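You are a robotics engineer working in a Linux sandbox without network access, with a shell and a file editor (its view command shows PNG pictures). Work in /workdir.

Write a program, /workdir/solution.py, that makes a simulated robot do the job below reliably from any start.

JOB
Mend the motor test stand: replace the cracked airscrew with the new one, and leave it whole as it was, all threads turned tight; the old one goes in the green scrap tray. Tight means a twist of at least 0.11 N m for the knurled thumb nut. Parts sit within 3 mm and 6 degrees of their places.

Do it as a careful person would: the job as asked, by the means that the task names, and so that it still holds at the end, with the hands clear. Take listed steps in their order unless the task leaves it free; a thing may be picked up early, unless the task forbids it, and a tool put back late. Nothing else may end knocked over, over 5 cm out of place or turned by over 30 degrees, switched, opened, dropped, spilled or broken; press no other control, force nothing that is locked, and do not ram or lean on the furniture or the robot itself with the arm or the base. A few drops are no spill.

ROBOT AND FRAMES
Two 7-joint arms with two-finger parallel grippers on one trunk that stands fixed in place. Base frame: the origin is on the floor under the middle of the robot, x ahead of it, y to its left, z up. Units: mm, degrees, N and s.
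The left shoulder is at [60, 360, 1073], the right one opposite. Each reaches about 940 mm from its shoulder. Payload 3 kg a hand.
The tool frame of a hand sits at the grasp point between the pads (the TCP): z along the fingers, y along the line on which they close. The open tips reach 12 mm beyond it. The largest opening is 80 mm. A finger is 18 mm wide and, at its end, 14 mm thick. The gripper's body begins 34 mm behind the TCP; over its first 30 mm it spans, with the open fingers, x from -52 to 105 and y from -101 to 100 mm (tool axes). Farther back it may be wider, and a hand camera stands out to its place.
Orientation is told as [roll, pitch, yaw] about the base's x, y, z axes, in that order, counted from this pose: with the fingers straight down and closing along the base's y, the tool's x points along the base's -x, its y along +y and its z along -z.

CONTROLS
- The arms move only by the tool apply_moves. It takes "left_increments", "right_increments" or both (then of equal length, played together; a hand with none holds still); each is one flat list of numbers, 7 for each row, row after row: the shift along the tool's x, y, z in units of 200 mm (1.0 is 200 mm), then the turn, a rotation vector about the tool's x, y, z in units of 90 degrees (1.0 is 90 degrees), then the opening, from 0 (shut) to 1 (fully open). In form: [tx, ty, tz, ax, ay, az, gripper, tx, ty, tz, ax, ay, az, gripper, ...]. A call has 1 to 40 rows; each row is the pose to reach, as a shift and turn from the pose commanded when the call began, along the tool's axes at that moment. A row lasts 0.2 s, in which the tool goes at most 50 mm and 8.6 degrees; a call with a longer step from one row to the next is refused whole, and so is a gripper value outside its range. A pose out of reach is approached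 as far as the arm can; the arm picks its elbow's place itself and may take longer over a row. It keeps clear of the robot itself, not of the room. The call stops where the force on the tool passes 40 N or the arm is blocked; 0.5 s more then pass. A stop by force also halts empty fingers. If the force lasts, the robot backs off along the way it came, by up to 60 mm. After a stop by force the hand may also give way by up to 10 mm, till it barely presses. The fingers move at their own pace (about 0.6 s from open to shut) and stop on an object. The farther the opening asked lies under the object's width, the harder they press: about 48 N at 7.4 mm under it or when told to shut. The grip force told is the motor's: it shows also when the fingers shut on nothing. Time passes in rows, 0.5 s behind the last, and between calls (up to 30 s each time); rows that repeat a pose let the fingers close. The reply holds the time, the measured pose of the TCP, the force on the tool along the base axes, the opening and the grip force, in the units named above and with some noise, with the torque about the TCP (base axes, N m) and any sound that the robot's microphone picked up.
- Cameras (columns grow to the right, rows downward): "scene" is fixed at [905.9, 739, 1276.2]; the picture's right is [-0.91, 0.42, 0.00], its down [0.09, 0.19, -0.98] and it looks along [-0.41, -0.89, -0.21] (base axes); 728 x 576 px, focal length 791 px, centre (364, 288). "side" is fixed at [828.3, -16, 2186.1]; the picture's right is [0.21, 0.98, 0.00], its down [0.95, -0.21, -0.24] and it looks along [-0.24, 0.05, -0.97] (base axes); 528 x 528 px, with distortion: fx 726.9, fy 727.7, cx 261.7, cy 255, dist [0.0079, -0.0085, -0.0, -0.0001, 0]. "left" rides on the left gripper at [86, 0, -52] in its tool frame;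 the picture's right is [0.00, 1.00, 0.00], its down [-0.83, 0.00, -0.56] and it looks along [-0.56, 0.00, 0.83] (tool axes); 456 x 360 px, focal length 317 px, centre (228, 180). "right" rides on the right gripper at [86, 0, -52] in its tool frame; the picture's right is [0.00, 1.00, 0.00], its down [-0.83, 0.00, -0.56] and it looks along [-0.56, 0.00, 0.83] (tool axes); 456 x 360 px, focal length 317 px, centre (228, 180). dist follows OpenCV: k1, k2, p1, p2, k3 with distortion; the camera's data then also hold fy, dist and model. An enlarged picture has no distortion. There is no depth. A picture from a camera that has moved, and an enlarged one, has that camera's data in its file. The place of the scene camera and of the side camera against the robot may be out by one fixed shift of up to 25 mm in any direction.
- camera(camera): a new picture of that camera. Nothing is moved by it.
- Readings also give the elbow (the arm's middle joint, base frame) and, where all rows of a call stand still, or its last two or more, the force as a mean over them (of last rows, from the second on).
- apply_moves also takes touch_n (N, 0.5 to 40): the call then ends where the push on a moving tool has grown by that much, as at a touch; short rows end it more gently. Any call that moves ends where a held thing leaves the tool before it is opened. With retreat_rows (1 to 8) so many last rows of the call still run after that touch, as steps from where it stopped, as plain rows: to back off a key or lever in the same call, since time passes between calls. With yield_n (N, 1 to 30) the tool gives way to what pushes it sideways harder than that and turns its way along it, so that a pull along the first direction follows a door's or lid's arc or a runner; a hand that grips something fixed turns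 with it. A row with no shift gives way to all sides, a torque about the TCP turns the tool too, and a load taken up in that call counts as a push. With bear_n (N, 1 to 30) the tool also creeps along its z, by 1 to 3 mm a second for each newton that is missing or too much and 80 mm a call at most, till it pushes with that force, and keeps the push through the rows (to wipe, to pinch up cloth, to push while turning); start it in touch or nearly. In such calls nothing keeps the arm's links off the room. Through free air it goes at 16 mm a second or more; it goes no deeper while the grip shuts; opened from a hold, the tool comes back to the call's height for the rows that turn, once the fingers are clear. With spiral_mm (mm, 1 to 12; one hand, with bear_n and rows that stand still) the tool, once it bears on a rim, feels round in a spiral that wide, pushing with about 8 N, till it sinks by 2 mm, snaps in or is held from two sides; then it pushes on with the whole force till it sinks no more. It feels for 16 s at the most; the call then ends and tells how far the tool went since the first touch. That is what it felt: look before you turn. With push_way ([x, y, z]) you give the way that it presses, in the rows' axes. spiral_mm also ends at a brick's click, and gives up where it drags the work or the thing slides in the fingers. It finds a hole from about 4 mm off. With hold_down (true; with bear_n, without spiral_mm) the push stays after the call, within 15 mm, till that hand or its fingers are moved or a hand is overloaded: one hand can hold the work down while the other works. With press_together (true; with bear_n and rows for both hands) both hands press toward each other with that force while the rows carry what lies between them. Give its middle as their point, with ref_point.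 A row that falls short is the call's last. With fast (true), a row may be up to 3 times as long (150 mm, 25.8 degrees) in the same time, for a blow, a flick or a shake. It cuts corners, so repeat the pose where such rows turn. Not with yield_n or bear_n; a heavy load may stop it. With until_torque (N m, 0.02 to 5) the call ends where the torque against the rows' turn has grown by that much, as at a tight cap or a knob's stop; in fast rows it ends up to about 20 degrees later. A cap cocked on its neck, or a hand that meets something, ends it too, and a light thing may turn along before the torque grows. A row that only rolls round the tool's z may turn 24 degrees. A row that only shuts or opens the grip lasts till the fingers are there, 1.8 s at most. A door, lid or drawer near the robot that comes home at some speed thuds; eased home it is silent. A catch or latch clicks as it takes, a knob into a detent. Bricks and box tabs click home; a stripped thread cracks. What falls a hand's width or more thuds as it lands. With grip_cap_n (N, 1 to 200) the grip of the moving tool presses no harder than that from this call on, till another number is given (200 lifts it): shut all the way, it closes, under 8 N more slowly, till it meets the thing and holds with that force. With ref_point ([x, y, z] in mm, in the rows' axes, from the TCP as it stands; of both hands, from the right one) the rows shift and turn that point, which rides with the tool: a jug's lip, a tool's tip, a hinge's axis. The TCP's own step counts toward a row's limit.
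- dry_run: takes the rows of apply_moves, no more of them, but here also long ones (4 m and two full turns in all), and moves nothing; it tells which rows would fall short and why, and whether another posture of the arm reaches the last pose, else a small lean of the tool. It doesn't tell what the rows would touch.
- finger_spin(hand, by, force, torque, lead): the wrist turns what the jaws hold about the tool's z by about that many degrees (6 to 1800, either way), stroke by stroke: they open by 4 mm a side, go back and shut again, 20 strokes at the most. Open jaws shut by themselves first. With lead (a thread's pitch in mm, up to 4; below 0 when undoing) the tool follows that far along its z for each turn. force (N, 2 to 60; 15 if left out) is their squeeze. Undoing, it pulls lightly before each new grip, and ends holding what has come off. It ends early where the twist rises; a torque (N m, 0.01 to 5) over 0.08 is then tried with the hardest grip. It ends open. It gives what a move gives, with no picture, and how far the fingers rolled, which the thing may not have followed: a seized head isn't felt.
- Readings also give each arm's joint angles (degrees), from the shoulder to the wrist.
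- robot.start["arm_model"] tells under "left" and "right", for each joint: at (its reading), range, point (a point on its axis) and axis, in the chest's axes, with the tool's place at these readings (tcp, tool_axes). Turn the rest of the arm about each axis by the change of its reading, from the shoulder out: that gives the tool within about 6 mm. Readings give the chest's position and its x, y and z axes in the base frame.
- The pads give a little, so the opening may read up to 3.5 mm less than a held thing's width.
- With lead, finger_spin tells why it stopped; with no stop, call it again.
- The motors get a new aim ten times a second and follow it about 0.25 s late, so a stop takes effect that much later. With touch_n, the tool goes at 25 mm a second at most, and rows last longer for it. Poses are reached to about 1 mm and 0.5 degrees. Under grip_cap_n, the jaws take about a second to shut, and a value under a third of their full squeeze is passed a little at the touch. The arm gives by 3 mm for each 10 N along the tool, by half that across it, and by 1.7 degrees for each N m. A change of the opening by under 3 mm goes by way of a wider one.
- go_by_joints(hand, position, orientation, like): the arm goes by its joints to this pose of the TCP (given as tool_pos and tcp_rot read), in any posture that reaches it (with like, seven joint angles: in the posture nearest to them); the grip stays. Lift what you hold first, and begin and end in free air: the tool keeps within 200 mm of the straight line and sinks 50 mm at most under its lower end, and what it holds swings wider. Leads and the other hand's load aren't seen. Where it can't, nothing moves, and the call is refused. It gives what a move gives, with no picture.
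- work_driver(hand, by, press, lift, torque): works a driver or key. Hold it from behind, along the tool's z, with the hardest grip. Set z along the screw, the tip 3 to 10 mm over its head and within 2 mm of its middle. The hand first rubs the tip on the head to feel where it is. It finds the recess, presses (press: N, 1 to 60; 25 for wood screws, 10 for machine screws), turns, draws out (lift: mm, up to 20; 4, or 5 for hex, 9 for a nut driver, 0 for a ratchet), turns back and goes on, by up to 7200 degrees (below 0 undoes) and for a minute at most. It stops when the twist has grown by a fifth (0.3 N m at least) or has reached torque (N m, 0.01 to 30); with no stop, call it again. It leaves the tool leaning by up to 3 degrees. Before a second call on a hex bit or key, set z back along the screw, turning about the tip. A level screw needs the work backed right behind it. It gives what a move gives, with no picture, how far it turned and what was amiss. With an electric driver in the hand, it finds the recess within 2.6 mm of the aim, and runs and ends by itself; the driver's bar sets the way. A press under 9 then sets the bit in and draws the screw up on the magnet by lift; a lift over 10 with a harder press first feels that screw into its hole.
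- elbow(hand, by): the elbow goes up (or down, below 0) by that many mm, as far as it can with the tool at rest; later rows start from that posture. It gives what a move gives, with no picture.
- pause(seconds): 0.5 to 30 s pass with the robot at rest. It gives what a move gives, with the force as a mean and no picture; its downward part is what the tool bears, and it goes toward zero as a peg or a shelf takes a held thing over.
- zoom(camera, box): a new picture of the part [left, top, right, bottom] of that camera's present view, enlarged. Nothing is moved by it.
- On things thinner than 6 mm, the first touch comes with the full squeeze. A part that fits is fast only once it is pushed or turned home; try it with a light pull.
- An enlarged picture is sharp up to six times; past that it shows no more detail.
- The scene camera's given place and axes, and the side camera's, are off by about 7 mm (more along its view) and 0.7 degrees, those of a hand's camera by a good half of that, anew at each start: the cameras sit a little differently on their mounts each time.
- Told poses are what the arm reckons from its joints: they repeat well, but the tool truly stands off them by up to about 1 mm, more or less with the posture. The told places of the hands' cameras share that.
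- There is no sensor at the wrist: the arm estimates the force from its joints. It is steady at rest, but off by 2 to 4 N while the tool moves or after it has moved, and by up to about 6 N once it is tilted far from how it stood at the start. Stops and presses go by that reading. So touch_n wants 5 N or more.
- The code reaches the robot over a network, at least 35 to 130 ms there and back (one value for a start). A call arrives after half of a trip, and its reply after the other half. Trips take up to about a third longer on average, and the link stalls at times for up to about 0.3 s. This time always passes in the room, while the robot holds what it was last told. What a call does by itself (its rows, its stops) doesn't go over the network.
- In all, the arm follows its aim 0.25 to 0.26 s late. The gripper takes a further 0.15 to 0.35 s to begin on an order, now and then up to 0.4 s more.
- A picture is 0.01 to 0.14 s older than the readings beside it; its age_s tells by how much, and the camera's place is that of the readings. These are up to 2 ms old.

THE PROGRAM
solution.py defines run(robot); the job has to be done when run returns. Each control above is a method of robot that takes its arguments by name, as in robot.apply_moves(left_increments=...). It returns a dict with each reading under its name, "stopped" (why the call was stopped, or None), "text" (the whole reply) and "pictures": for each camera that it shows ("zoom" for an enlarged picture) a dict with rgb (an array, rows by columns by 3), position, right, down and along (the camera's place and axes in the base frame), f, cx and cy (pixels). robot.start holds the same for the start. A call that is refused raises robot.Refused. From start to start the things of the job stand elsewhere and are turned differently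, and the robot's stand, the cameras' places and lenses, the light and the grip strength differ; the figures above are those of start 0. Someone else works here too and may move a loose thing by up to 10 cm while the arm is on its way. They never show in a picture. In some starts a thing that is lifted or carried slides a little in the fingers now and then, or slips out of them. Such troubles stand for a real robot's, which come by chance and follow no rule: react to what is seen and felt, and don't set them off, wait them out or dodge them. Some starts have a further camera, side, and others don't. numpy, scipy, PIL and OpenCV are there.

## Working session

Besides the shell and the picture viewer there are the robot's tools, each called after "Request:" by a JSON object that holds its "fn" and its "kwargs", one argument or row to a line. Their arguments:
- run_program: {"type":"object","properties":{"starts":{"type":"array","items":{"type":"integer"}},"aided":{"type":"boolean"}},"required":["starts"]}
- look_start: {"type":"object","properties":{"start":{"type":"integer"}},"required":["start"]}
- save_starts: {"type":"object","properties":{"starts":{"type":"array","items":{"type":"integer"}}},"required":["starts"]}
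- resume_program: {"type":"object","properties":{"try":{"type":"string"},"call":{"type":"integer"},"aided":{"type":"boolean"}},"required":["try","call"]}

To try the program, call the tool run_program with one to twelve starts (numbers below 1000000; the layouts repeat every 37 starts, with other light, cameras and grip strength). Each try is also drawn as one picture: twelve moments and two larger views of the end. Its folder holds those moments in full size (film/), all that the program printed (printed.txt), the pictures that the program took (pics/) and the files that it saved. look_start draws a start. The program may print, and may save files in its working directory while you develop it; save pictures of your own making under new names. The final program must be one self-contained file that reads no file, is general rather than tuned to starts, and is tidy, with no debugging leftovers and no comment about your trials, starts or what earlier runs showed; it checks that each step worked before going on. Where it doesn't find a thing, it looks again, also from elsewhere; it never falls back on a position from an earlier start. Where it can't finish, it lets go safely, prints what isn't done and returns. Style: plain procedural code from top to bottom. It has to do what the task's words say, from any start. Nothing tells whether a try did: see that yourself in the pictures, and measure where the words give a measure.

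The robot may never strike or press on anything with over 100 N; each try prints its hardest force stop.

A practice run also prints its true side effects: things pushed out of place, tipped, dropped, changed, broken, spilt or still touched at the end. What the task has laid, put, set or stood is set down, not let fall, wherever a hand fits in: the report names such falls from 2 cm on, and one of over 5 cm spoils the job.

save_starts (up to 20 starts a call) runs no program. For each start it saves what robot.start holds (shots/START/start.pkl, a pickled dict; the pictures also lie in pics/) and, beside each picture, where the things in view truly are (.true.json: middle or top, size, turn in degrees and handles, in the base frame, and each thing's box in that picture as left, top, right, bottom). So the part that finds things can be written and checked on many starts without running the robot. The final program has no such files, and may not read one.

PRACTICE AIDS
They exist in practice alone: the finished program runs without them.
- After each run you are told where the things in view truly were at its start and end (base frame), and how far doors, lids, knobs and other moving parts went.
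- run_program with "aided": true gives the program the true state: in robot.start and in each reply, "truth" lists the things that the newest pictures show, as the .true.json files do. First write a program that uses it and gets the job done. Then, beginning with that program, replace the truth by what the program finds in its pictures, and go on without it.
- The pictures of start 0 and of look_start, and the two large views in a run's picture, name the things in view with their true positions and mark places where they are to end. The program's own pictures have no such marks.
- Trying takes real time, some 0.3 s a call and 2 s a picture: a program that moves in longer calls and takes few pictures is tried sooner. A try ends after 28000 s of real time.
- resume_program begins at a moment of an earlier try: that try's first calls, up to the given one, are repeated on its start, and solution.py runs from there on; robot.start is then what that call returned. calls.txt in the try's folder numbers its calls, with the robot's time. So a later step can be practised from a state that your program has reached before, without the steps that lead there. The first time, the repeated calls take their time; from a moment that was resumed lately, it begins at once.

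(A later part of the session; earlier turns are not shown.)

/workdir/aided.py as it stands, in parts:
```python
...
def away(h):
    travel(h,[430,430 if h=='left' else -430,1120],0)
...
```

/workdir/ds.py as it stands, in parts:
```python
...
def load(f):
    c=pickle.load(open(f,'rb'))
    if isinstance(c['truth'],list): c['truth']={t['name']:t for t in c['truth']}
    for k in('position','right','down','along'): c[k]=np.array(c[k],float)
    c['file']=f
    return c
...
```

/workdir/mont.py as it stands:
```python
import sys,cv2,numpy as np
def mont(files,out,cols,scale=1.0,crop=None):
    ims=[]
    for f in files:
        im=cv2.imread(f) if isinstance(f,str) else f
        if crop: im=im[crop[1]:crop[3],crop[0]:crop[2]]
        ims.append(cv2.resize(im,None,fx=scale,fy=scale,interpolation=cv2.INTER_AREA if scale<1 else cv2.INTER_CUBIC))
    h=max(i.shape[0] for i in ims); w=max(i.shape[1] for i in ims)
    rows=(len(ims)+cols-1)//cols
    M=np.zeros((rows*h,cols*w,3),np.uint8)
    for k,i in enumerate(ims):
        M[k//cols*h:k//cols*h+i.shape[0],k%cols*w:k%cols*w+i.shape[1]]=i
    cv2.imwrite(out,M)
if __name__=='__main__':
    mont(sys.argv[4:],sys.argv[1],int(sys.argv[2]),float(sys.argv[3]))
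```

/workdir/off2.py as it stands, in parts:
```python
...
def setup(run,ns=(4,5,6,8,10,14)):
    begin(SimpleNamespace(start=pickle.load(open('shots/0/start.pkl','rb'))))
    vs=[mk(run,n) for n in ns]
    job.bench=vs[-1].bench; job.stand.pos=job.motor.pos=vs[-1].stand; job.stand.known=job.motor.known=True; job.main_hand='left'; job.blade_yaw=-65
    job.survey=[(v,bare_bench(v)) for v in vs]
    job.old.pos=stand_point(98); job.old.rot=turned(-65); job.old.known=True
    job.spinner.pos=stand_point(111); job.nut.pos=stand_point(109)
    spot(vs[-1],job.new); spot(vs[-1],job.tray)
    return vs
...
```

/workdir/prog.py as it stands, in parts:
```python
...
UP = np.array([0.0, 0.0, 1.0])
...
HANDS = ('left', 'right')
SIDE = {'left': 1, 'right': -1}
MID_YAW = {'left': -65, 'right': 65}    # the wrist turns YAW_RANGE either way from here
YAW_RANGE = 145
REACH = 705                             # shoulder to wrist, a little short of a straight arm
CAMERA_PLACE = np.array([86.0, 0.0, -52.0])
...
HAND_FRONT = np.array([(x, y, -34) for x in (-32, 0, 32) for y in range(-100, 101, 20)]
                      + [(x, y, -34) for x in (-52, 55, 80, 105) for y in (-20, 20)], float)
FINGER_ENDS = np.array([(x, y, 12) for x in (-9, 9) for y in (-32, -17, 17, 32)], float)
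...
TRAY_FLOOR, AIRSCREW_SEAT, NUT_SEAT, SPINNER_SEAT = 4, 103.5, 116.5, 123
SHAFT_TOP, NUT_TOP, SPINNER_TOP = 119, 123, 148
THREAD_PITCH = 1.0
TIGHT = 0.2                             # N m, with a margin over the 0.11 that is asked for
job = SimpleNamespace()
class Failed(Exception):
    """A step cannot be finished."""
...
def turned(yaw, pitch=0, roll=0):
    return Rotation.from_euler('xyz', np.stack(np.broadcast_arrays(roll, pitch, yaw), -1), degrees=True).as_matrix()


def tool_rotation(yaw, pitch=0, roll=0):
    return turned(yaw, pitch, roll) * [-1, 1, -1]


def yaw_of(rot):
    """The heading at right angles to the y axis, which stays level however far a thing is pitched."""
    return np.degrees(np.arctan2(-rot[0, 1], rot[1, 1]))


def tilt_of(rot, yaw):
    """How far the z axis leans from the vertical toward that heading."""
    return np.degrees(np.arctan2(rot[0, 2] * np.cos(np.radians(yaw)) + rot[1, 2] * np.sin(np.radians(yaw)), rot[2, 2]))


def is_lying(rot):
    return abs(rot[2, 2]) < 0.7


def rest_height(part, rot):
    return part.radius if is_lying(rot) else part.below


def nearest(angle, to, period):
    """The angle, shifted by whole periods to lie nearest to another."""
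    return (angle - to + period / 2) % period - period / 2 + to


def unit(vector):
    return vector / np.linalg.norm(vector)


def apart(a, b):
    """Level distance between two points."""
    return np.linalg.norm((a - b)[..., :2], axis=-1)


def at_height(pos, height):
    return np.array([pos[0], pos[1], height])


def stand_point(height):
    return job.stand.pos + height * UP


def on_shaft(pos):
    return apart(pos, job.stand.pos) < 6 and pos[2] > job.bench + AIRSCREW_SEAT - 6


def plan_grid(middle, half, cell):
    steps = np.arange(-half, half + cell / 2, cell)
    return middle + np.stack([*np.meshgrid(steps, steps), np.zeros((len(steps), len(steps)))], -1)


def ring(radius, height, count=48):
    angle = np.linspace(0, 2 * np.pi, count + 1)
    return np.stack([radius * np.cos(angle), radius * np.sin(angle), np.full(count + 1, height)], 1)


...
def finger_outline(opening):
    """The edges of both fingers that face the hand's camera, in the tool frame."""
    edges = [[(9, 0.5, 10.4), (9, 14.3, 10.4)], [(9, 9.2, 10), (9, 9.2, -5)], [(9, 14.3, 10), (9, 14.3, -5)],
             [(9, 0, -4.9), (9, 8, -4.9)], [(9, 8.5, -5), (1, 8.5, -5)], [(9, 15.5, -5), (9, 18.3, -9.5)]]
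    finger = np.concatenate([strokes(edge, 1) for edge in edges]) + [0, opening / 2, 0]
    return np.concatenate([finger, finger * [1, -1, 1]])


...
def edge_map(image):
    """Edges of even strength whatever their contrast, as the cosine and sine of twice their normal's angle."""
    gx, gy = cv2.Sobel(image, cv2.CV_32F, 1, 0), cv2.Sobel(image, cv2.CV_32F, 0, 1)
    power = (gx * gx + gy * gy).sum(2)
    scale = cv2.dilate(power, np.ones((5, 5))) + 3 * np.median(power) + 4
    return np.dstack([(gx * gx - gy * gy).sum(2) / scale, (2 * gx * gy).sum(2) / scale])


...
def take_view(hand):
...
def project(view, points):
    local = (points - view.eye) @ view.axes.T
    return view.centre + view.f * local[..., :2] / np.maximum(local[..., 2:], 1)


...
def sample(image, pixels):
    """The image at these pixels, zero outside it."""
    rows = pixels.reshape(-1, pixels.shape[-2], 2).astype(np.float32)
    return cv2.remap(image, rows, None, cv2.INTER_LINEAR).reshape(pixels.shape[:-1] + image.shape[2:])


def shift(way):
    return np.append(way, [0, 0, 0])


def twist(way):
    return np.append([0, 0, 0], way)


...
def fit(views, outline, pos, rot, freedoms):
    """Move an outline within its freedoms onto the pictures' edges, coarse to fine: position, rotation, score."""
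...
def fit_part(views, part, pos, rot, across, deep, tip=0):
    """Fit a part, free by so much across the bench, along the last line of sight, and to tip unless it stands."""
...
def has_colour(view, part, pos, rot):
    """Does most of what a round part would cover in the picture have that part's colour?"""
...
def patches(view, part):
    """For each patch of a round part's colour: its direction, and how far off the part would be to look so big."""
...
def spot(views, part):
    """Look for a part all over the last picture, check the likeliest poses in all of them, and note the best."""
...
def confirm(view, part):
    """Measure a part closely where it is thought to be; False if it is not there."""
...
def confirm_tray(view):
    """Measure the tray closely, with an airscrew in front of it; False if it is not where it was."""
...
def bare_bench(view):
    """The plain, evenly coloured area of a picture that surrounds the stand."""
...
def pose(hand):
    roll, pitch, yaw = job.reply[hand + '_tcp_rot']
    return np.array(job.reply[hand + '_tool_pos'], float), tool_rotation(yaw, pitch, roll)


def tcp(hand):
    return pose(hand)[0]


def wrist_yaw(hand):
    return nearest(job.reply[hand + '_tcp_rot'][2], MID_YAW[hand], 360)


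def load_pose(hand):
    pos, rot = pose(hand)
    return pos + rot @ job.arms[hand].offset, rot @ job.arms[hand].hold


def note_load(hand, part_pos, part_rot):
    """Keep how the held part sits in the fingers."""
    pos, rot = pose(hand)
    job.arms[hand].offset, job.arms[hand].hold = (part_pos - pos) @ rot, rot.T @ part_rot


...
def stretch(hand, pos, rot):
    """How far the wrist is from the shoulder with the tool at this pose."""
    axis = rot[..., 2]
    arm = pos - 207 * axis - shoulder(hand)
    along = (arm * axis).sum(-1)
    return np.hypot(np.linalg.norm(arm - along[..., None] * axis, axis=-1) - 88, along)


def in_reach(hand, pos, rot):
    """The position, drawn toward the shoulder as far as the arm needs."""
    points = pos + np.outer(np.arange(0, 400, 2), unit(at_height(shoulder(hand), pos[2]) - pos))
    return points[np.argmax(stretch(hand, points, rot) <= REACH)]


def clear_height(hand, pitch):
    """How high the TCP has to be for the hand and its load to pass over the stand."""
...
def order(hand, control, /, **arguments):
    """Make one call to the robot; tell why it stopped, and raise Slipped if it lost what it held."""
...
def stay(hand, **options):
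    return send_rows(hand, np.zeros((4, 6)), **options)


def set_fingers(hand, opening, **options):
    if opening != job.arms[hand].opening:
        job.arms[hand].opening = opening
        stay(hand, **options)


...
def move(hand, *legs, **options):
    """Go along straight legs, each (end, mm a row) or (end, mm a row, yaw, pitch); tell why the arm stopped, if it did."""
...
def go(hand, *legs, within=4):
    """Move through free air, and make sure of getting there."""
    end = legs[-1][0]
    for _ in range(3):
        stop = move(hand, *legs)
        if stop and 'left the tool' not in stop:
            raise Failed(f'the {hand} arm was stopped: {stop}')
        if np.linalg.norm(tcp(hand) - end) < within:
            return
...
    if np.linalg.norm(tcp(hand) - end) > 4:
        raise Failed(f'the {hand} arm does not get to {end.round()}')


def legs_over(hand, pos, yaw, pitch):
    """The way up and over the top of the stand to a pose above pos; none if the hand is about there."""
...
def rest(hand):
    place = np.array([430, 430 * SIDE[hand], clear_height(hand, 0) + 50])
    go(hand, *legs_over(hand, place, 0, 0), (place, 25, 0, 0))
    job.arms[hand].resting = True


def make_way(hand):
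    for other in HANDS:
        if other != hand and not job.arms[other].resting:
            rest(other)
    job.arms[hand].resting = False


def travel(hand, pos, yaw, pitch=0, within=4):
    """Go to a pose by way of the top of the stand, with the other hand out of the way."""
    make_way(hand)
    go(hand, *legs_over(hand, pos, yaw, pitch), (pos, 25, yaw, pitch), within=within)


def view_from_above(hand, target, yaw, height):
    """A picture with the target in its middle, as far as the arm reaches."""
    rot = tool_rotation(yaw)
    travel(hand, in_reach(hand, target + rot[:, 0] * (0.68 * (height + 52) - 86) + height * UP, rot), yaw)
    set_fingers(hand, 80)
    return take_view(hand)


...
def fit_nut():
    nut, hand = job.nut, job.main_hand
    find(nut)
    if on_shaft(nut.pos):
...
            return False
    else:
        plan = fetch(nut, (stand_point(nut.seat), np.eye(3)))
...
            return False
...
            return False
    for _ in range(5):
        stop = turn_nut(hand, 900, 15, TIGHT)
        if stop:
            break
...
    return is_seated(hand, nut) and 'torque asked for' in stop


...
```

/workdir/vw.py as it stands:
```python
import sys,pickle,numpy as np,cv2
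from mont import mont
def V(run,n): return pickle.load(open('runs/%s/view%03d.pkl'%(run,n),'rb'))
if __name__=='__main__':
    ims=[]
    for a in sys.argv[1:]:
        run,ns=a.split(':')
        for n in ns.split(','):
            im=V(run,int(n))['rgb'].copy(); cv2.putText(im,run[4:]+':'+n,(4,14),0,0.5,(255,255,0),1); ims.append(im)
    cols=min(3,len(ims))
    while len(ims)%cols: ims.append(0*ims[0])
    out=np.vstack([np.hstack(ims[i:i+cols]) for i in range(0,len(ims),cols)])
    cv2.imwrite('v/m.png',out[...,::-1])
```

```bash
cd /workdir; ls -la parts; python3 - <<'E'
s=open('parts/c_motion.py').read()
s=s.replace("""        if stop:
            raise Failed(f'the {hand} arm was stopped: {stop}')
        if np.linalg.norm(tcp(hand) - end) < within:
            return
        legs = legs[-1:]
""","""        if stop and 'left the tool' not in stop:
            raise Failed(f'the {hand} arm was stopped: {stop}')
        if np.linalg.norm(tcp(hand) - end) < within:
            return
        legs = legs if stop else legs[-1:]
""")
open('parts/c_motion.py','w').write(s)
E
cat > parts/d_plan.py <<'E'
# ---------------------------------------------------------------- choosing grips and places

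def clearance(points, part):
    """How far points are from the nearest known thing at their height, other than this part."""
    gaps = np.full(points.shape[:-1], 99.0)
    for thing in job.things + [job.stand, job.motor]:
        if thing is not part and thing.known:
            offset = points - thing.pos
            along = np.clip(offset @ thing.rot[:, 0], -thing.length, thing.length)
            gap = apart(offset, along[..., None] * thing.rot[:, 0]) - thing.radius
            beside = (offset[..., 2] < thing.above + 2) & (offset[..., 2] > -thing.below - 25)
            gaps = np.where(beside, np.minimum(gaps, gap), gaps)
    return gaps


def unseen(points):
    """Which points are low enough to meet clutter, and have not been seen with bare bench behind them."""
    bare = np.any([sample(mask, project(view, points)) > 0 for view, mask in job.survey], 0)
    return ~bare & (points[..., 2] < job.bench + 90)


def approach(part, pos, rot, grip):
    """The TCP's way to a grip: a point back along the fingers, one straight over the grip, and the grip itself."""
    tool, underside = tool_rotation(grip.yaw, grip.pitch), pos - rest_height(part, rot) * UP
    height = 1.5 - (FINGER_ENDS @ tool[..., 2, :].T).min(0)
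    blade = turned(grip.yaw, grip.pitch - grip.lean)[..., 0]
    point = underside + np.multiply.outer(height, UP) + np.expand_dims(grip.along, -1) * blade
    over = point + (26 if underside[2] > job.bench + 13 else 8) * UP
    return over - 40 * tool[..., 2], over, point


def heading(part, rot, yaw):
    """The yaw nearest to this one at which the fingers close across a part's blades and across its bore."""
    return nearest(yaw_of(rot), yaw, 180) if part.length or is_lying(rot) else yaw


def grips(hand, part, pos, rot):
    """All ways for a hand to hold a part in this pose, each with a cost that tells how awkward it is.

    The lean of a grip is the hand's pitch against the part, and along is how far out on a blade it holds.
    """
    yaws = {round(heading(part, rot, MID_YAW[hand] + turn), 3) for turn in range(-180, 180, 15)}
    spots = (0, -72, 72) if part.length and not on_shaft(pos) else (0,)
    ways = [(yaw, nearest(lean + tilt_of(rot, yaw), 0, part.period), lean, along, 0.0)
            for yaw, lean, along in itertools.product(yaws, part.leans, spots)]
    ways = np.rec.fromrecords(ways, names='yaw,pitch,lean,along,cost')
    tool, (back, over, point) = tool_rotation(ways.yaw, ways.pitch), approach(part, pos, rot, ways)
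    usable = ((abs(ways.yaw - MID_YAW[hand]) <= YAW_RANGE) & (abs(ways.pitch) <= 75)
              & (np.maximum(stretch(hand, back, tool), stretch(hand, point, tool)) <= REACH)
              & (point[:, 2] + (tool[:, 2] @ HAND_FRONT.T).min(1) > job.bench + 4))
    ways, tool, back, over, point = (values[usable] for values in (ways, tool, back, over, point))
    if not len(ways):
        return ways
    stations = [start - depth * tool[..., 2] for start in (point, over) for depth in (0, 30, 60, 90)]
    front = HAND_FRONT @ tool.transpose(0, 2, 1)
    swept = np.concatenate([station[:, None] + front for station in stations + [back + 40 * UP, back + 80 * UP]], 1)
    gap = clearance(swept, part).min(1)
    ends = point[:, None] + FINGER_ENDS @ tool.transpose(0, 2, 1)
    cramped = (unseen(ends) | (clearance(ends, part) < 3)).mean(1)
    ways.cost = (3 * (1 - gap.clip(0, 25) / 25) ** 2 + 2 * unseen(point[:, None] + front).mean(1) + cramped
                 + abs(ways.pitch) / 60 + (ways.pitch / 60) ** 2 + abs(ways.along) / 30
                 + abs(ways.yaw - MID_YAW[hand]) / 1000 + 0.25 * (hand != job.main_hand))
    for place, other_hand, grip in part.bad_grips:
        if other_hand == hand and np.linalg.norm(place - pos) < 10:
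            ways.cost += 2 * ((abs(ways.yaw - grip.yaw) < 25) & (abs(ways.pitch - grip.pitch) < 12) & (ways.along == grip.along))
    return ways[gap > 3]


def all_grips(part, pos, rot):
    return {hand: grips(hand, part, pos, rot) for hand in HANDS}


def plan_carry(picks, puts):
    """The hand and the grips that take a part most easily from one pose to another; None if no hand can."""
    plans = []
    for hand in HANDS:
        first, second = picks[hand][:, None], puts[hand][None]
        costs = first.cost + second.cost + abs(first.yaw - second.yaw) / 400
        costs[(first.lean != second.lean) | (first.along != second.along)] = np.inf
        if np.isfinite(costs).any():
            row, column = np.unravel_index(costs.argmin(), costs.shape)
            plans.append(SimpleNamespace(hand=hand, cost=costs.min(), pick=picks[hand][row], put=puts[hand][column]))
    return min(plans, key=lambda plan: plan.cost, default=None)


def free_places(part):
    """Poses in which a part would rest on bare bench the same way up as now, the roomiest and nearest first."""
    tilt = min(part.tilts, key=lambda tilt: abs(np.cos(np.radians(tilt)) - part.rot[2, 2]))
    tilt = 0 if part.period == 180 and not part.length and not is_lying(part.rot) else tilt
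    upright = not part.length and tilt == 0
    spots = plan_grid(job.stand.pos, 240, 10 if upright else 20).reshape(-1, 3)
    around = spots[:, None] + np.concatenate([ring(radius, 0, 16) for radius in (35, 50, 65)])
    costs = (unseen(around) | (clearance(around, part) < 0)).mean(1) + apart(spots, job.stand.pos) / 400
    if upright:
        costs += np.maximum(0, 80 - SIDE[job.main_hand] * (spots[:, 1] - job.stand.pos[1])) / 150
    reach = part.length or (0 if upright else 15)
    cover = np.concatenate([ring(radius, 0, 8) + [x, 0, 0] for radius in (8, part.radius + 2)
                            for x in np.unique(np.linspace(-reach, reach, 9))])
    places = []
    for yaw in [0] if upright else range(0, part.period, 15 if part.length else 30):
        points, rot = spots[:, None] + cover @ turned(yaw).T, turned(yaw, tilt)
        free = ~(unseen(points) | (clearance(points, part) < 5)).any(1)
        places += [(cost, spot + rest_height(part, rot) * UP, rot) for cost, spot in zip(costs[free], spots[free])]
    return sorted(places, key=lambda place: place[0])[:40 if upright else 500]


def stopover(part, goal=None):
    """The best free place on a part's way to the goal; failing that, one as near to the goal as it can be taken."""
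    picks, routes = all_grips(part, part.pos, part.rot), []
    puts = goal and all_grips(part, *goal)
    for cost, pos, rot in free_places(part):
        holds = all_grips(part, pos, rot)
        first = plan_carry(picks, holds)
        if first:
            if goal:
                second = plan_carry(holds, puts)
                cost += second.cost if second else 100 + apart(pos, goal[0]) / 100
            routes.append((first.cost + cost, first, (pos, rot)))
    if not routes:
        raise Failed(f'no hand can take the {part.name} from where it lies')
    return min(routes, key=lambda route: route[0])


def best_put(hand, pos, rot):
    """The grip at that pose to which the hand can bring what it holds; None if there is none."""
    arm = job.arms[hand]
    ways = grips(hand, arm.held, pos, rot)
    ways = ways[(ways.lean == arm.grip.lean) & (ways.along == arm.grip.along)]
    return min(ways, key=lambda way: way.cost + abs(way.yaw - arm.yaw) / 400, default=None)


E
cat > parts/e_find.py <<'E'
# ---------------------------------------------------------------- finding

def calibrate_camera(hand):
    """Find where the camera sits on the hand from the fingers in its pictures."""
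    arm, places = job.arms[hand], []
    arm.calibrated = True
    for opening in (58, 44, 30, 51, 37, 64):
        set_fingers(hand, opening)
        view, (pos, rot) = take_view(hand), pose(hand)
        outline = finger_outline(job.reply[hand + '_opening'])
        seen, _, score = fit([view], lambda eye: outline, pos, rot, [shift(way) for way in view.axes * [[11], [11], [22]]])
        place = arm.camera + (pos - seen) @ rot
        agreeing = [other for other in places if np.linalg.norm(other - place) < 1]
        if agreeing and score > 0.3:
            arm.camera = np.mean(agreeing + [place], 0)
            return
        places.append(place)
    raise Failed(f'the {hand} camera does not show its fingers clearly')


def stand_in_view(view):
    """The best match of a red spinner over an airscrew in a picture: position, rotation, score."""
    fits = [(None, None, 0)]
    for way, distance in patches(view, job.spinner):
        if 150 < distance < 500:
            pos, rot, _ = fit_part([view], job.spinner, view.eye + distance * way - 5 * UP, np.eye(3), 6, distance / 4)
            if has_colour(view, job.spinner, pos, rot) and 150 < np.linalg.norm(pos - view.eye) < 500:
                freedoms = [shift(2 * view.axes[0]), shift(2 * view.axes[1]), shift(25 * unit(pos - view.eye)), twist(8 * UP)]
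                fits += [fit([view], stand_outline, pos, turned(yaw), freedoms) for yaw in range(0, 180, 15)]
    return max(fits, key=lambda result: result[2])


def glimpse_stand():
    """Look over the space ahead from high up until the stand shows; return its spinner's rough pose."""
    for hand, x, y in [('left', 520, 110), ('left', 600, 40), ('right', 520, -200), ('left', 520, 380), ('left', 660, 150)]:
        travel(hand, np.array([x, y, clear_height(hand, 0)]), 0)
        set_fingers(hand, 80)
        pos, rot, score = stand_in_view(take_view(hand))
        if score > 0.3:
            return pos, rot
    raise Failed('the test stand is not to be seen')


def measure_stand():
    """Fix the motor's axis, the bench's height and the airscrew's turn from views from all round."""
    pos, rot = glimpse_stand()
    job.bench = pos[2] - SPINNER_SEAT + 15
    job.main_hand = hand = min(HANDS, key=lambda h: stretch(h, pos, tool_rotation(0)) - 60 * SIDE[h])
    views = []
    for turn in (90, 0, -90, 45, -45, 135):
        yaw, slack = MID_YAW[hand] + turn, 5 if views else 14
        travel(hand, in_reach(hand, at_height(pos, clear_height(hand, 0)), tool_rotation(yaw)), yaw)
        view = take_view(hand)
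        freedoms = [shift(way) for way in slack * np.eye(3)] + [twist(4 * UP)]
        seen, seen_rot, score = fit([view], stand_outline, pos, rot, freedoms)
        if score > 0.3:
            views.append(view)
            pos, rot, score = fit(views, stand_outline, seen, seen_rot, np.array(freedoms) / 2)
            job.bench = pos[2] - SPINNER_SEAT
        if len(views) == 3:
            job.stand.pos = job.motor.pos = at_height(pos, job.bench)
            job.blade_yaw = yaw_of(rot)
            return views
    raise Failed('the test stand cannot be measured')


def survey():
    """Find the stand with its parts, the free bench around it, the new airscrew and the tray."""
    views = measure_stand()
    for part in (job.old, job.nut, job.spinner):
        part.pos, part.rot, part.known = stand_point(part.seat), turned(job.blade_yaw), True
    job.stand.known = job.motor.known = True
    job.new.pos = job.tray.pos = job.stand.pos
    for hand, y, yaw in [('left', 130, -100), ('left', 60, 0), ('right', -140, 0)]:
        views.append(view_from_above(hand, job.stand.pos + [0, y, 0], yaw, 280))
    job.survey = [(view, bare_bench(view)) for view in views]
    for thing in (job.new, job.tray):
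        spot(views[-1:], thing)
        find(thing)
    return True


def find(part):
    """Unless its place is known, look for a part from several sides around where it last was, then farther off."""
    if part.known:
        return
    for offset in [(0, 0, 0), (0, -170, 0), (0, 170, 0), (150, 0, 0)]:
        target, views = at_height(part.pos, job.bench) + offset, []
        hand = min(HANDS, key=lambda h: stretch(h, target, tool_rotation(0)) + 60 * job.arms[h].resting)
        for turn in (60, -30, -120, 140):
            views.append(view_from_above(hand, target, MID_YAW[hand] + turn * SIDE[hand], 230 if part.length else 180))
            if len(views) > 1 and (spot(views[-2:], part) or spot(views[:-3:-1], part)):
                return
    raise Failed(f'the {part.name} is not to be found')


E
cat > parts/f_handle.py <<'E'
# ---------------------------------------------------------------- picking up and setting down

def look_closely(hand, part, grip):
    """Bring the open hand just over a part and look; True if it lies where it was thought to be."""
    aim, back = part.pos, approach(part, part.pos, part.rot, grip)[0]
    make_way(hand)
    job.arms[hand].opening = part.width + 18
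    legs = legs_over(hand, back, grip.yaw, grip.pitch)
    if legs:
        go(hand, *legs)
    if move(hand, (back, 5, grip.yaw, grip.pitch), touch_n=10):
        part.bad_grips.append((aim, hand, grip))
        return False
    if not confirm(take_view(hand), part):
        part.decoys.append(aim)
        part.bad_grips.append((aim, hand, grip))
    return part.known and np.linalg.norm(part.pos - aim) < 4


def reach_down(hand, part, grip):
    """Lower the open fingers round a part; False, with the hand drawn back, if they meet something."""
    grip.yaw = heading(part, part.rot, grip.yaw)
    back, over, point = approach(part, part.pos, part.rot, grip)
    ends = point + FINGER_ENDS @ tool_rotation(grip.yaw, grip.pitch).T
    cramped = not on_shaft(part.pos) and (clearance(ends, part) < 0).any()
    set_fingers(hand, part.width + (9 if cramped else 18))
    stop = move(hand, (back, 5, grip.yaw, grip.pitch), (over, 5), (point, 4), touch_n=10)
    if stop and np.linalg.norm(tcp(hand) - point) > 4:
        give_up_grip(hand, part, grip)
        return False
    return True


def give_up_grip(hand, part, grip):
    part.bad_grips.append((part.pos, hand, grip))
    back, over, _ = approach(part, part.pos, part.rot, grip)
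    go(hand, (at_height(tcp(hand), max(tcp(hand)[2], over[2])), 10), (back, 15))


def pick(hand, part, grip):
    """Grip a part and lift it off what it rests on; False if it has to be looked at again."""
    if not (look_closely(hand, part, grip) and reach_down(hand, part, grip)):
        return False
    width = part.width - (3 if grip.along else 0)
    set_fingers(hand, width - 9, grip_cap_n=40)
    if abs(job.reply[hand + '_opening'] - width) > 3.5:
        set_fingers(hand, part.width + 12)
        give_up_grip(hand, part, grip)
        return False
    take_hold(hand, part, grip)
    back, over, _ = approach(part, part.pos, part.rot, grip)
    if on_shaft(part.pos):
        lift_off_shaft(hand)
    else:
        go(hand, (at_height(tcp(hand), over[2]), 6), (back, 15))
    return True


def take_hold(hand, part, grip):
    arm = job.arms[hand]
    arm.held, arm.grip, arm.gripped = part, grip, job.reply[hand + '_opening']
    part.known, part.decoys = False, []
    note_load(hand, part.pos, part.rot)
    arm.offset[1] = 0 if not grip.along else arm.offset[1]


def lift_off_shaft(hand):
    go(hand, (at_height(tcp(hand), clear_height(hand, job.arms[hand].pitch)), 5))


def measure_load(hand):
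    """See how the held part sits in the fingers now."""
    part, rot = job.arms[hand].held, pose(hand)[1]
    freedoms = [shift(5 * rot[:, 0]), shift(1.5 * rot[:, 1]), shift(6 * rot[:, 2]), twist(10 * rot[:, 1])]
    freedoms += [twist(14 * rot[:, 2])] if part.length else []
    seen, seen_rot, score = fit([take_view(hand)], part.outline, *load_pose(hand), freedoms)
    if score > 0.3:
        note_load(hand, seen, seen_rot)


def let_go(hand, opening):
    """Open the fingers and draw the hand back to where its camera shows the part."""
    arm = job.arms[hand]
    part, arm.held = arm.held, None
    part.pos, part.rot = load_pose(hand)
    set_fingers(hand, part.width + opening)
    over = tcp(hand) + (26 if on_shaft(part.pos) else 8) * UP
    go(hand, (over, 10), (over - 40 * pose(hand)[1][:, 2], 15))


def set_down(hand, pos, rot, grip, opening=16):
    """Lower the held part until it bears at pos, and let go; False, still holding it, if it meets something else."""
    part, tool = job.arms[hand].held, tool_rotation(grip.yaw, grip.pitch)
    point = pos - tool @ job.arms[hand].offset
    back = point + 10 * UP - 26 * tool[:, 2]
    travel(hand, back, grip.yaw, grip.pitch)
    stop = move(hand, (point + 10 * UP, 5), (point - 8 * UP, 2), touch_n=6)
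    if not stop or np.linalg.norm(tcp(hand) - point) > 9:
        go(hand, (back, 10))
        return False
    let_go(hand, opening)
    part.pos, part.rot = at_height(part.pos, pos[2]), rot
    confirm(take_view(hand), part)
    return True


def set_aside(hand, first=None):
    """Put the held part down on the first free place that the hand can serve and that proves free."""
    part, tried = job.arms[hand].held, []
    for pos, rot in ([first] if first else []) + [place[1:] for place in free_places(part)]:
        if all(apart(pos, other) > 40 for other in tried) and len(tried) < 4:
            grip = best_put(hand, pos, rot)
            if grip is not None:
                if set_down(hand, pos, rot, grip):
                    return
                tried.append(pos)
    raise Failed(f'there is no room to set the {part.name} down')


def fetch(part, goal):
    """Pick a part up so that it can go to the goal, by way of the bench where no one grip serves at both ends."""
    for _ in range(12):
        find(part)
        plan = plan_carry(all_grips(part, part.pos, part.rot), all_grips(part, *goal))
        if plan:
            if pick(plan.hand, part, plan.pick):
                return plan
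        else:
            _, plan, place = stopover(part, goal)
            if pick(plan.hand, part, plan.pick):
                set_aside(plan.hand, place)
    raise Failed(f'the {part.name} cannot be picked up')


def slide_on(hand, grip, force):
    """Lower the held part over the shaft and push it as far as it goes; False if it does not go on."""
    arm, pitch = job.arms[hand], grip.pitch
    for _ in range(3):
        point = stand_point(arm.held.seat) - tool_rotation(grip.yaw, pitch) @ arm.offset
        travel(hand, at_height(point, clear_height(hand, pitch)), grip.yaw, pitch, within=1.2)
        move(hand, (point - 5 * UP, 2.5), touch_n=6)
        for _ in range(2):
            stop = stay(hand, bear_n=force, spiral_mm=3.5, push_way=(-UP @ pose(hand)[1]).tolist())
            if 'sank' in stop and tcp(hand)[2] < point[2] + arm.held.play:
                return True
        lift_off_shaft(hand)
        measure_load(hand)
        pitch -= nearest(tilt_of(load_pose(hand)[1], grip.yaw), 0, arm.held.period)
    return False


def is_seated(hand, part):
    """Look at a part on the shaft: is it down on its seat?"""
    view = take_view(hand)
    freedoms = [shift(7 * UP), shift(1.5 * view.axes[0])] + ([twist(8 * UP)] if part.length else [])
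    part.pos, part.rot, score = fit([view], part.outline, stand_point(part.seat + 1), turned(job.blade_yaw), freedoms)
    part.known = score > 0.28
    return part.known and abs(part.pos[2] - job.bench - part.seat) < 1.8


def grasp_nut():
    """Put the open fingers round the nut on the shaft, straight from above; return the grip, or None."""
    nut, hand = job.nut, job.main_hand
    ways = grips(hand, nut, nut.pos, np.eye(3))
    grip = min(ways[ways.lean == 0], key=lambda way: way.cost, default=None)
    if grip is None or not look_closely(hand, nut, grip) or not on_shaft(nut.pos):
        return None
    nut.pos = at_height(job.stand.pos, max(nut.pos[2], job.bench + NUT_SEAT))
    return grip if reach_down(hand, nut, grip) else None


def turn_nut(hand, by, force, torque):
    """One run of finger strokes on the nut; tell why it stopped."""
    arm = job.arms[hand]
    arm.held = None
    stay(hand, grip_cap_n=200)
    stop = order(hand, 'finger_spin', hand=hand, by=by, force=force, torque=torque, lead=float(np.sign(by) * THREAD_PITCH))
    arm.yaw, arm.opening = wrist_yaw(hand), job.nut.width + 14
    return stop


E
cat > parts/g_steps.py <<'E'
# ---------------------------------------------------------------- the steps

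def take_off_spinner():
    spinner = job.spinner
    find(spinner)
    if on_shaft(spinner.pos):
        _, plan, place = stopover(spinner)
        if pick(plan.hand, spinner, plan.pick):
            set_aside(plan.hand, place)
    return spinner.known and not on_shaft(spinner.pos)


def take_off_nut():
    nut, hand = job.nut, job.main_hand
    find(nut)
    if on_shaft(nut.pos):
        place = stopover(nut)[2]
        grip = grasp_nut()
        if grip is None or not unscrew_nut(hand, grip):
            return False
        set_aside(hand, place)
    return nut.known and not on_shaft(nut.pos)


def unscrew_nut(hand, grip):
    """Spin the nut off its thread, turn the wrist back and lift the nut clear."""
    nut, offset = job.nut, job.nut.pos - tcp(hand)
    for by, force in [(-360, 30)] + [(-1080, 15)] * 4:
        if 'come off' in turn_nut(hand, by, force, 0.4):
            nut.pos = tcp(hand) + offset[2] * UP
            take_hold(hand, nut, grip)
            set_fingers(hand, nut.width - 9, grip_cap_n=40)
            go(hand, (at_height(tcp(hand), job.bench + SHAFT_TOP + nut.below - offset[2]), 2))
            go(hand, (tcp(hand), 2, grip.yaw, 0))
            lift_off_shaft(hand)
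            return True
        go(hand, (at_height(job.stand.pos, tcp(hand)[2]), 5), within=1)
    return False


def scrap_old_airscrew():
    old, tray = job.old, job.tray
    find(tray)
    find(old)
    if lies_in_tray(old):
        return True
    bed = (TRAY_FLOOR + old.below) * UP
    plan = fetch(old, (tray.pos + bed, tray.rot))
    hand, grip = plan.hand, plan.put
    travel(hand, approach(old, tray.pos + bed, tray.rot, grip)[0], grip.yaw, grip.pitch)
    if confirm_tray(take_view(hand)):
        grip.yaw = heading(old, tray.rot, grip.yaw)
        if set_down(hand, tray.pos + bed, turned(grip.yaw, 0 if old.rot[2, 2] > 0 else 180), grip, opening=8):
            return old.known and confirm_tray(take_view(hand)) and lies_in_tray(old)
    tray.known = False
    set_aside(hand)
    return False


def lies_in_tray(part):
    tips = (part.pos + np.outer([-89, 89], part.rot[:, 0]) - job.tray.pos) @ job.tray.rot
    return (np.abs(tips) < [108, 34, 18]).all()


def fit_new_airscrew():
    new = job.new
    plan = fetch(new, (stand_point(new.seat), turned(job.blade_yaw)))
    hand = plan.hand
    if new.rot[2, 2] < 0:
        raise Failed('the new airscrew lies upside down')
    if not slide_on(hand, plan.put, 10):
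        set_aside(hand)
        return False
    measure_load(hand)
    error = nearest(yaw_of(load_pose(hand)[1]) - job.blade_yaw, 0, 180)
    if abs(error) > 1.5:
        move(hand, (tcp(hand) + 2 * UP, 1, wrist_yaw(hand) - error, job.arms[hand].pitch))
        move(hand, (tcp(hand) - 5 * UP, 1), touch_n=5)
    let_go(hand, 16)
    return is_seated(hand, new) and abs(nearest(yaw_of(new.rot) - job.blade_yaw, 0, 180)) < 3.5


def fit_nut():
    nut, hand = job.nut, job.main_hand
    find(nut)
    if on_shaft(nut.pos):
        if grasp_nut() is None:
            return False
    else:
        plan = fetch(nut, (stand_point(nut.seat), np.eye(3)))
        if not slide_on(plan.hand, plan.put, 8):
            set_aside(plan.hand)
            return False
        if plan.hand != hand or plan.put.pitch != 0:
            let_go(plan.hand, 16)
            nut.pos, nut.rot, nut.known = at_height(job.stand.pos, nut.pos[2]), np.eye(3), True
            return False
    for _ in range(5):
        stop = turn_nut(hand, 900, 15, TIGHT)
        if stop:
            break
        go(hand, (stand_point(nut.seat + 9), 5), within=1)
    go(hand, (stand_point(nut.seat + 60), 15))
    return is_seated(hand, nut) and 'torque asked for' in stop


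def fit_spinner():
    spinner = job.spinner
    plan = fetch(spinner, (stand_point(spinner.seat), np.eye(3)))
    job.heard = ''
    if not slide_on(plan.hand, plan.put, 14):
        set_aside(plan.hand)
        return False
    let_go(plan.hand, 18)
    return is_seated(plan.hand, spinner) and 'snap' in job.heard


def persist(step):
    """Do a step until its own check passes, picking up again whatever slips."""
    for _ in range(8):
        try:
            if step():
                return
        except Slipped as slip:
            print(f'The {slip} slipped from the fingers.')
    raise Failed('it did not work in eight goes')


def withdraw():
    """Set down whatever is still held and take both hands away."""
    for hand in HANDS:
        try:
            if job.arms[hand].held:
                set_aside(hand)
        except (Failed, Slipped, job.robot.Refused) as trouble:
            print(f'The {hand} hand could not set its load down: {trouble}')
        try:
            if not job.arms[hand].resting:
                rest(hand)
        except (Failed, Slipped, job.robot.Refused) as trouble:
            print(f'The {hand} hand could not withdraw: {trouble}')


def thing(name, **facts):
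    """A thing reaches below and above its position, and covers radius around a line that runs length either way.

    A part rests at one of its tilts, may be held at any of its leans, and serves as well when pitched by its period.
    """
    usual = dict(length=0, below=0, seat=0, tilts=(0,), period=180, pos=None, rot=np.eye(3), known=False)
    return SimpleNamespace(**{**usual, **facts}, name=name, decoys=[], bad_grips=[])


def begin(robot):
    job.robot, job.reply, job.heard = robot, robot.start, ''
    job.bench = 1026.0                  # an upper bound until it is measured
    job.arms = {hand: SimpleNamespace(yaw=wrist_yaw(hand), pitch=0, opening=80, held=None, resting=False,
                                      camera=CAMERA_PLACE, calibrated=False) for hand in HANDS}
    airscrew = dict(outline=airscrew_outline, guesses=airscrew_guesses, least_score=0.33, radius=14, length=76,
                    below=5.5, above=5.5, width=18, seat=AIRSCREW_SEAT, play=5, tilts=(0, 180), leans=range(-15, 31, 5))
    job.old, job.new = thing('cracked airscrew', **airscrew), thing('new airscrew', **airscrew)
    job.spinner = thing('spinner', outline=spinner_outline, guesses=round_guesses, colour=is_red, least_score=0.33,
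                        radius=14, below=12, above=25, width=27, seat=SPINNER_SEAT, play=7,
                        tilts=(0, 106), leans=range(-120, 121, 5), period=360)
    job.nut = thing('thumb nut', outline=nut_outline, guesses=round_guesses, colour=is_brass, least_score=0.28,
                    radius=10, below=7.5, above=6.5, width=18.7, seat=NUT_SEAT, play=14,
                    tilts=(0, 90), leans=range(-90, 90, 5))
    job.tray = thing('scrap tray', outline=tray_outline, guesses=tray_guesses, least_score=0.15,
                     radius=42, length=72, above=25)
    job.stand, job.motor = thing('stand', radius=32, above=59), thing('motor', radius=21, above=SHAFT_TOP)
    job.things = [job.old, job.new, job.spinner, job.nut, job.tray]


def run(robot):
    begin(robot)
    steps = [('find the stand, the new airscrew and the tray', survey),
             ('take the spinner off', take_off_spinner),
             ('take the thumb nut off', take_off_nut),
             ('lay the cracked airscrew in the scrap tray', scrap_old_airscrew),
             ('fit the new airscrew', fit_new_airscrew),
             ('screw the thumb nut tight', fit_nut),
             ('push the spinner on', fit_spinner)]
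    try:
        while steps:
            persist(steps[0][1])
            steps.pop(0)
        print('The stand is mended.')
    except (Failed, robot.Refused) as trouble:
        print(f'Stopped: {trouble}. Not done: ' + '; '.join(name for name, _ in steps) + '.')
    withdraw()
E
cat parts/*.py > prog.py; wc -l prog.py; python3 -c "import prog"; python3 --version; cp prog_v1.py solution.py
```

```text
total 40
drwxr-xr-x 2 agent agent  4096 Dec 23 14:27 .
drwxr-xr-x 8 agent agent  4096 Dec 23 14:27 ..
-rw-r--r-- 1 agent agent  6372 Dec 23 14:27 a_head.py
-rw-r--r-- 1 agent agent 12636 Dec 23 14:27 b_vision.py
-rw-r--r-- 1 agent agent  6374 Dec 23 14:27 c_motion.py
1188 prog.py
Python 3.13.15
```

```bash
cd /workdir; cat > off3.py <<'E'
import pickle,time,glob,os,sys,numpy as np,cv2
import prog as P
from prog import *
from vw import V
np.set_printoptions(suppress=True,precision=1,linewidth=200)
def mk(run,n):
    d=V(run,n); v=SimpleNamespace(**d); v.rgb=d['rgb'].astype(np.float32); v.edges=edge_map(v.rgb); return v
def fresh(): begin(SimpleNamespace(start=pickle.load(open('shots/0/start.pkl','rb'))))
def tr(v,name): return next((t for t in v.truth or [] if name in t['name']),None)
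def setup(run,ns=(4,5,6,7,8,11)):
    fresh()
    vs=[mk(run,n) for n in ns]
    job.bench=vs[-1].bench; job.stand.pos=job.motor.pos=vs[-1].stand; job.stand.known=job.motor.known=True; job.main_hand='left'; job.blade_yaw=-65
    job.survey=[(v,bare_bench(v)) for v in vs]
    for p in (job.old,job.nut,job.spinner): p.pos,p.rot,p.known=stand_point(p.seat),turned(-65),True
    spot(vs[-1:],job.new); spot(vs[-1:],job.tray)
    return vs
E
cat > t_stand.py <<'E'
from off3 import *
for run in sorted(os.path.basename(d) for d in glob.glob('runs/01[234]_*')):
    fresh(); t=time.time()
    try: v=mk(run,3)
    except Exception: continue
    T=np.array(tr(v,'spinner')['centre'][:2]+[990.8]) if tr(v,'spinner') else None
    pos,rot,sc=stand_in_view(v)
    out=[run[1:],'%.2f'%sc,(pos-T) if T is not None and pos is not None else pos,round(time.time()-t,1)]
    if run!='014_start14' and T is not None:
        views=[]
        for n in (4,5,6):
            v=mk(run,n); fr=[shift(w) for w in (5 if views else 14)*np.eye(3)]+[twist(4*UP)]
            seen,sr,s=fit([v],stand_outline,pos,rot,fr); views.append(v)
            pos,rot,s2=fit(views,stand_outline,seen,sr,np.array(fr)/2); out+=['%.2f'%s]
        old=mk(run,7).stand
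        out+=['%.2f'%s2,pos-T,round(nearest(yaw_of(rot),-65,180),1),'v1',old+123*UP-T]
    print(*out)
fresh()
for n in (6,7): print(stand_in_view(mk('014_start14',n))[::2])
E
python3 t_stand.py
```

```text
Traceback (most recent call last):
  File "/workdir/t_stand.py", line 6, in <module>
    T=np.array(tr(v,'spinner')['centre'][:2]+[990.8]) if tr(v,'spinner') else None
                                                         ~~^^^^^^^^^^^^^
  File "/workdir/off3.py", line 9, in tr
    def tr(v,name): return next((t for t in v.truth or [] if name in t['name']),None)
                                            ^^^^^^^
AttributeError: 'types.SimpleNamespace' object has no attribute 'truth'
```

```bash
cd /workdir; sed -i "s/for t in v.truth or \[\]/for t in getattr(v,'truth',None) or []/" off3.py; sed -i 's/01\[234\]/01[34]/' t_stand.py; python3 t_stand.py
```

```text
13_start12 0.67 [-1.5  1.4 -1.7] 0.3 0.68 0.62 0.66 0.56 [ 0.1  0.1 -1.5] -65.3 v1 [ 0.1  0.1 -0.5]
13_start16 0.65 [-0.5  3.3 -0.8] 0.2 0.70 0.63 0.66 0.45 [-0.1  0.8 -1.2] -65.6 v1 [ 0.1  0.4 -0.6]
13_start2 0.60 [-1.5  0.8  0.4] 0.2 0.71 0.63 0.68 0.59 [-0.1 -0.1  0.2] -65.4 v1 [ 0.  -0.1  0.5]
13_start20 0.59 [ 5.8 -1.1 -3.3] 0.2 0.71 0.60 0.74 0.54 [0.4 1.1 0.1] -64.5 v1 [0.4 1.  0.3]
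13_start23 0.61 [ 1.7 -0.  -5.3] 0.3 0.66 0.61 0.66 0.59 [-0.   0.  -1.2] -64.9 v1 [ 0.1  0.1 -0.4]
13_start27 0.64 [ 0.7  1.7 -1.3] 0.2 0.70 0.64 0.65 0.49 [ 0.4 -0.5 -0.7] -65.6 v1 [ 0.3 -0.2 -0.3]
13_start3 0.64 [ 2.8 -0.9 -2.1] 0.4 0.63 0.60 0.70 0.61 [ 0.2 -0.4  0.4] -65.3 v1 [ 0.1 -0.3  0.4]
13_start35 0.59 [ 2.1 -0.3 -2.4] 0.3 0.71 0.64 0.72 0.65 [ 0.3  0.3 -0.6] -65.4 v1 [ 0.3  0.3 -0.2]
13_start4 0.59 [ 4.3 -4.5 -5.4] 0.3 0.65 0.53 0.74 0.48 [ 0.2 -0.2  0.2] -65.2 v1 [ 0.  -0.2  0.3]
13_start5 0.58 [ 6.4 -1.7 -5.7] 0.3 0.73 0.64 0.76 0.69 [ 0.1  0.  -0.3] -64.9 v1 [ 0.2  0.1 -0.2]
13_start6 0.63 [ 1.   1.3 -2.9] 0.2 0.64 0.65 0.66 0.52 [ 0.2 -0.1 -0.5] -65.6 v1 [ 0.2  0.1 -0. ]
13_start9 0.59 [ 1.7  0.5 -2. ] 0.3 0.72 0.63 0.68 0.66 [-0.2 -1.1 -0.4] -64.9 v1 [-0.1 -1.1 -0.3]
14_start13 0.67 [ 4.8  2.3 -3.7] 0.2 0.71 0.63 0.71 0.63 [ 0.3  1.  -0.1] -65.9 v1 [0.3 1.  0.3]
14_start14 0.53 [ 5.6 -0.2 -6.6] 0.2
14_start17 0.59 [ 7.7 -1.5 -4.6] 0.2 0.73 0.66 0.72 0.65 [ 0.1 -0.3 -0.6] -64.9 v1 [ 0.2 -0.2 -0.6]
14_start19 0.47 [ 6.3 -2.6 -1.7] 0.2 0.69 0.60 0.73 0.59 [-0.2 -0.4  0.3] -65.1 v1 [-0.1 -0.4  0.2]Traceback (most recent call last):
  File "/workdir/t_stand.py", line 16, in <module>
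    out+=['%.2f'%s2,pos-T,round(nearest(yaw_of(rot),-65,180),1),'v1',old+123*UP-T]
                                                                     ~~~^~~~~~~
TypeError: unsupported operand type(s) for +: 'NoneType' and 'float'
```

```bash
cd /workdir; cat > t_stand.py <<'E'
from off3 import *
for run in sorted(os.path.basename(d) for d in glob.glob('runs/01[34]_*')):
    fresh(); t=time.time()
    v=mk(run,3)
    T=np.array(tr(v,'spinner')['centre'][:2]+[990.8])
    pos,rot,sc=stand_in_view(v)
    out=[run[1:],'%.2f'%sc]
    if run!='014_start14':
        S=[];Y=[];W=[]
        for n in (4,5,6):
            v=mk(run,n); fr=[shift(w) for w in (5 if S else 14)*np.eye(3)]+[twist(4*UP)]
            pos,rot,s=fit([v],stand_outline,pos,rot,fr); S.append(pos); Y.append(nearest(yaw_of(rot),-65,180)); w=unit(pos-v.eye); W.append(np.eye(3)-0.9*np.outer(w,w))
        old=mk(run,11).stand
        if old is None: continue
        out+=['mean',np.mean(S,0)-T,'w',np.linalg.solve(sum(W),sum(w@s for w,s in zip(W,S)))-T,'v1',old+123*UP-T,round(np.mean(Y),1)]
    print(*out)
fresh()
for n in (6,7): print(stand_in_view(mk('014_start14',n))[::2])
E
python3 t_stand.py
```

```text
13_start12 0.67 mean [0.1 0.6 0.4] w [ 0.1  0.2 -0.6] v1 [ 0.1  0.1 -0.5] -65.2
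13_start16 0.65 mean [ 0.   0.6 -0.3] w [ 0.   0.4 -0.7] v1 [ 0.1  0.4 -0.6] -65.4
13_start2 0.60 mean [-0.1  0.1  0.7] w [-0.  -0.1  0.4] v1 [ 0.  -0.1  0.5] -65.3
13_start20 0.59 mean [0.5 1.2 0.1] w [0.4 1.  0.2] v1 [0.4 1.  0.3] -64.5
13_start23 0.61 mean [-0.2  0.5  0.2] w [ 0.   0.1 -0.6] v1 [ 0.1  0.1 -0.4] -64.8
13_start27 0.64 mean [ 0.2  0.1 -0.1] w [ 0.3 -0.2 -0.5] v1 [ 0.3 -0.2 -0.3] -65.5
13_start3 0.64 mean [-0.  -0.2  0. ] w [ 0.1 -0.4  0.3] v1 [ 0.1 -0.3  0.4] -65.3
13_start35 0.59 mean [0.3 0.7 0.4] w [ 0.3  0.3 -0.3] v1 [ 0.3  0.3 -0.2] -65.3
13_start4 0.59 mean [-0.1  0.2  0. ] w [-0.  -0.2  0.1] v1 [ 0.  -0.2  0.3] -65.1
13_start5 0.58 mean [ 0.1  0.2 -0.1] w [ 0.2  0.1 -0.2] v1 [ 0.2  0.1 -0.2] -64.9
13_start6 0.63 mean [0.1 0.4 0.4] w [ 0.2  0.1 -0.2] v1 [ 0.2  0.1 -0. ] -65.5
13_start9 0.59 mean [-0.3 -0.9  0. ] w [-0.2 -1.1 -0.3] v1 [-0.1 -1.1 -0.3] -64.8
14_start13 0.67 mean [0.4 1.2 0.1] w [0.3 1.  0.2] v1 [0.3 1.  0.3] -65.9
14_start14 0.53
14_start17 0.59 mean [ 0.  -0.  -1.1] w [ 0.1 -0.2 -0.7] v1 [ 0.2 -0.2 -0.6] -64.9
14_start19 0.47 mean [-0.1 -0.4 -0.5] w [-0.1 -0.5  0.2] v1 [-0.1 -0.4  0.2] -65.1
14_start21 0.59 mean [-0.9 -0.4 -0.5] w [-0.5 -0.8 -1.6] v1 [-0.   0.1 -0.5] -65.0
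14_start22 0.52 mean [0.1 0.2 0.1] w [ 0.2 -0.  -0.2] v1 [ 0.2  0.  -0.1] -65.1
14_start24 0.58 mean [-0.1 -0.   0.1] w [-0.  -0.3 -0.3] v1 [ 0.  -0.2 -0.1] -65.2
14_start25 0.57 mean [-0.2 -0.3 -0.2] w [ 0.  -0.5 -0.1] v1 [ 0.1 -0.4 -0.1] -64.9
14_start26 0.65 mean [0.4 0.1 0.2] w [ 0.5 -0.1  0.1] v1 [ 0.5 -0.1  0.1] -64.8
14_start28 0.58 mean [-0.1 -0.1 -0.1] w [-0.1 -0.4 -0. ] v1 [-0.  -0.3 -0. ] -64.4
14_start29 0.58 mean [0.  0.  1.1] w [ 0.2 -0.3  0.4] v1 [ 0.2 -0.3  0.6] -65.5
14_start30 0.51 mean [-0.4 -0.5 -0.7] w [-0.3 -0.6 -0.6] v1 [-0.3 -0.6 -0.4] -64.8
(None, 0)
(None, 0)
```

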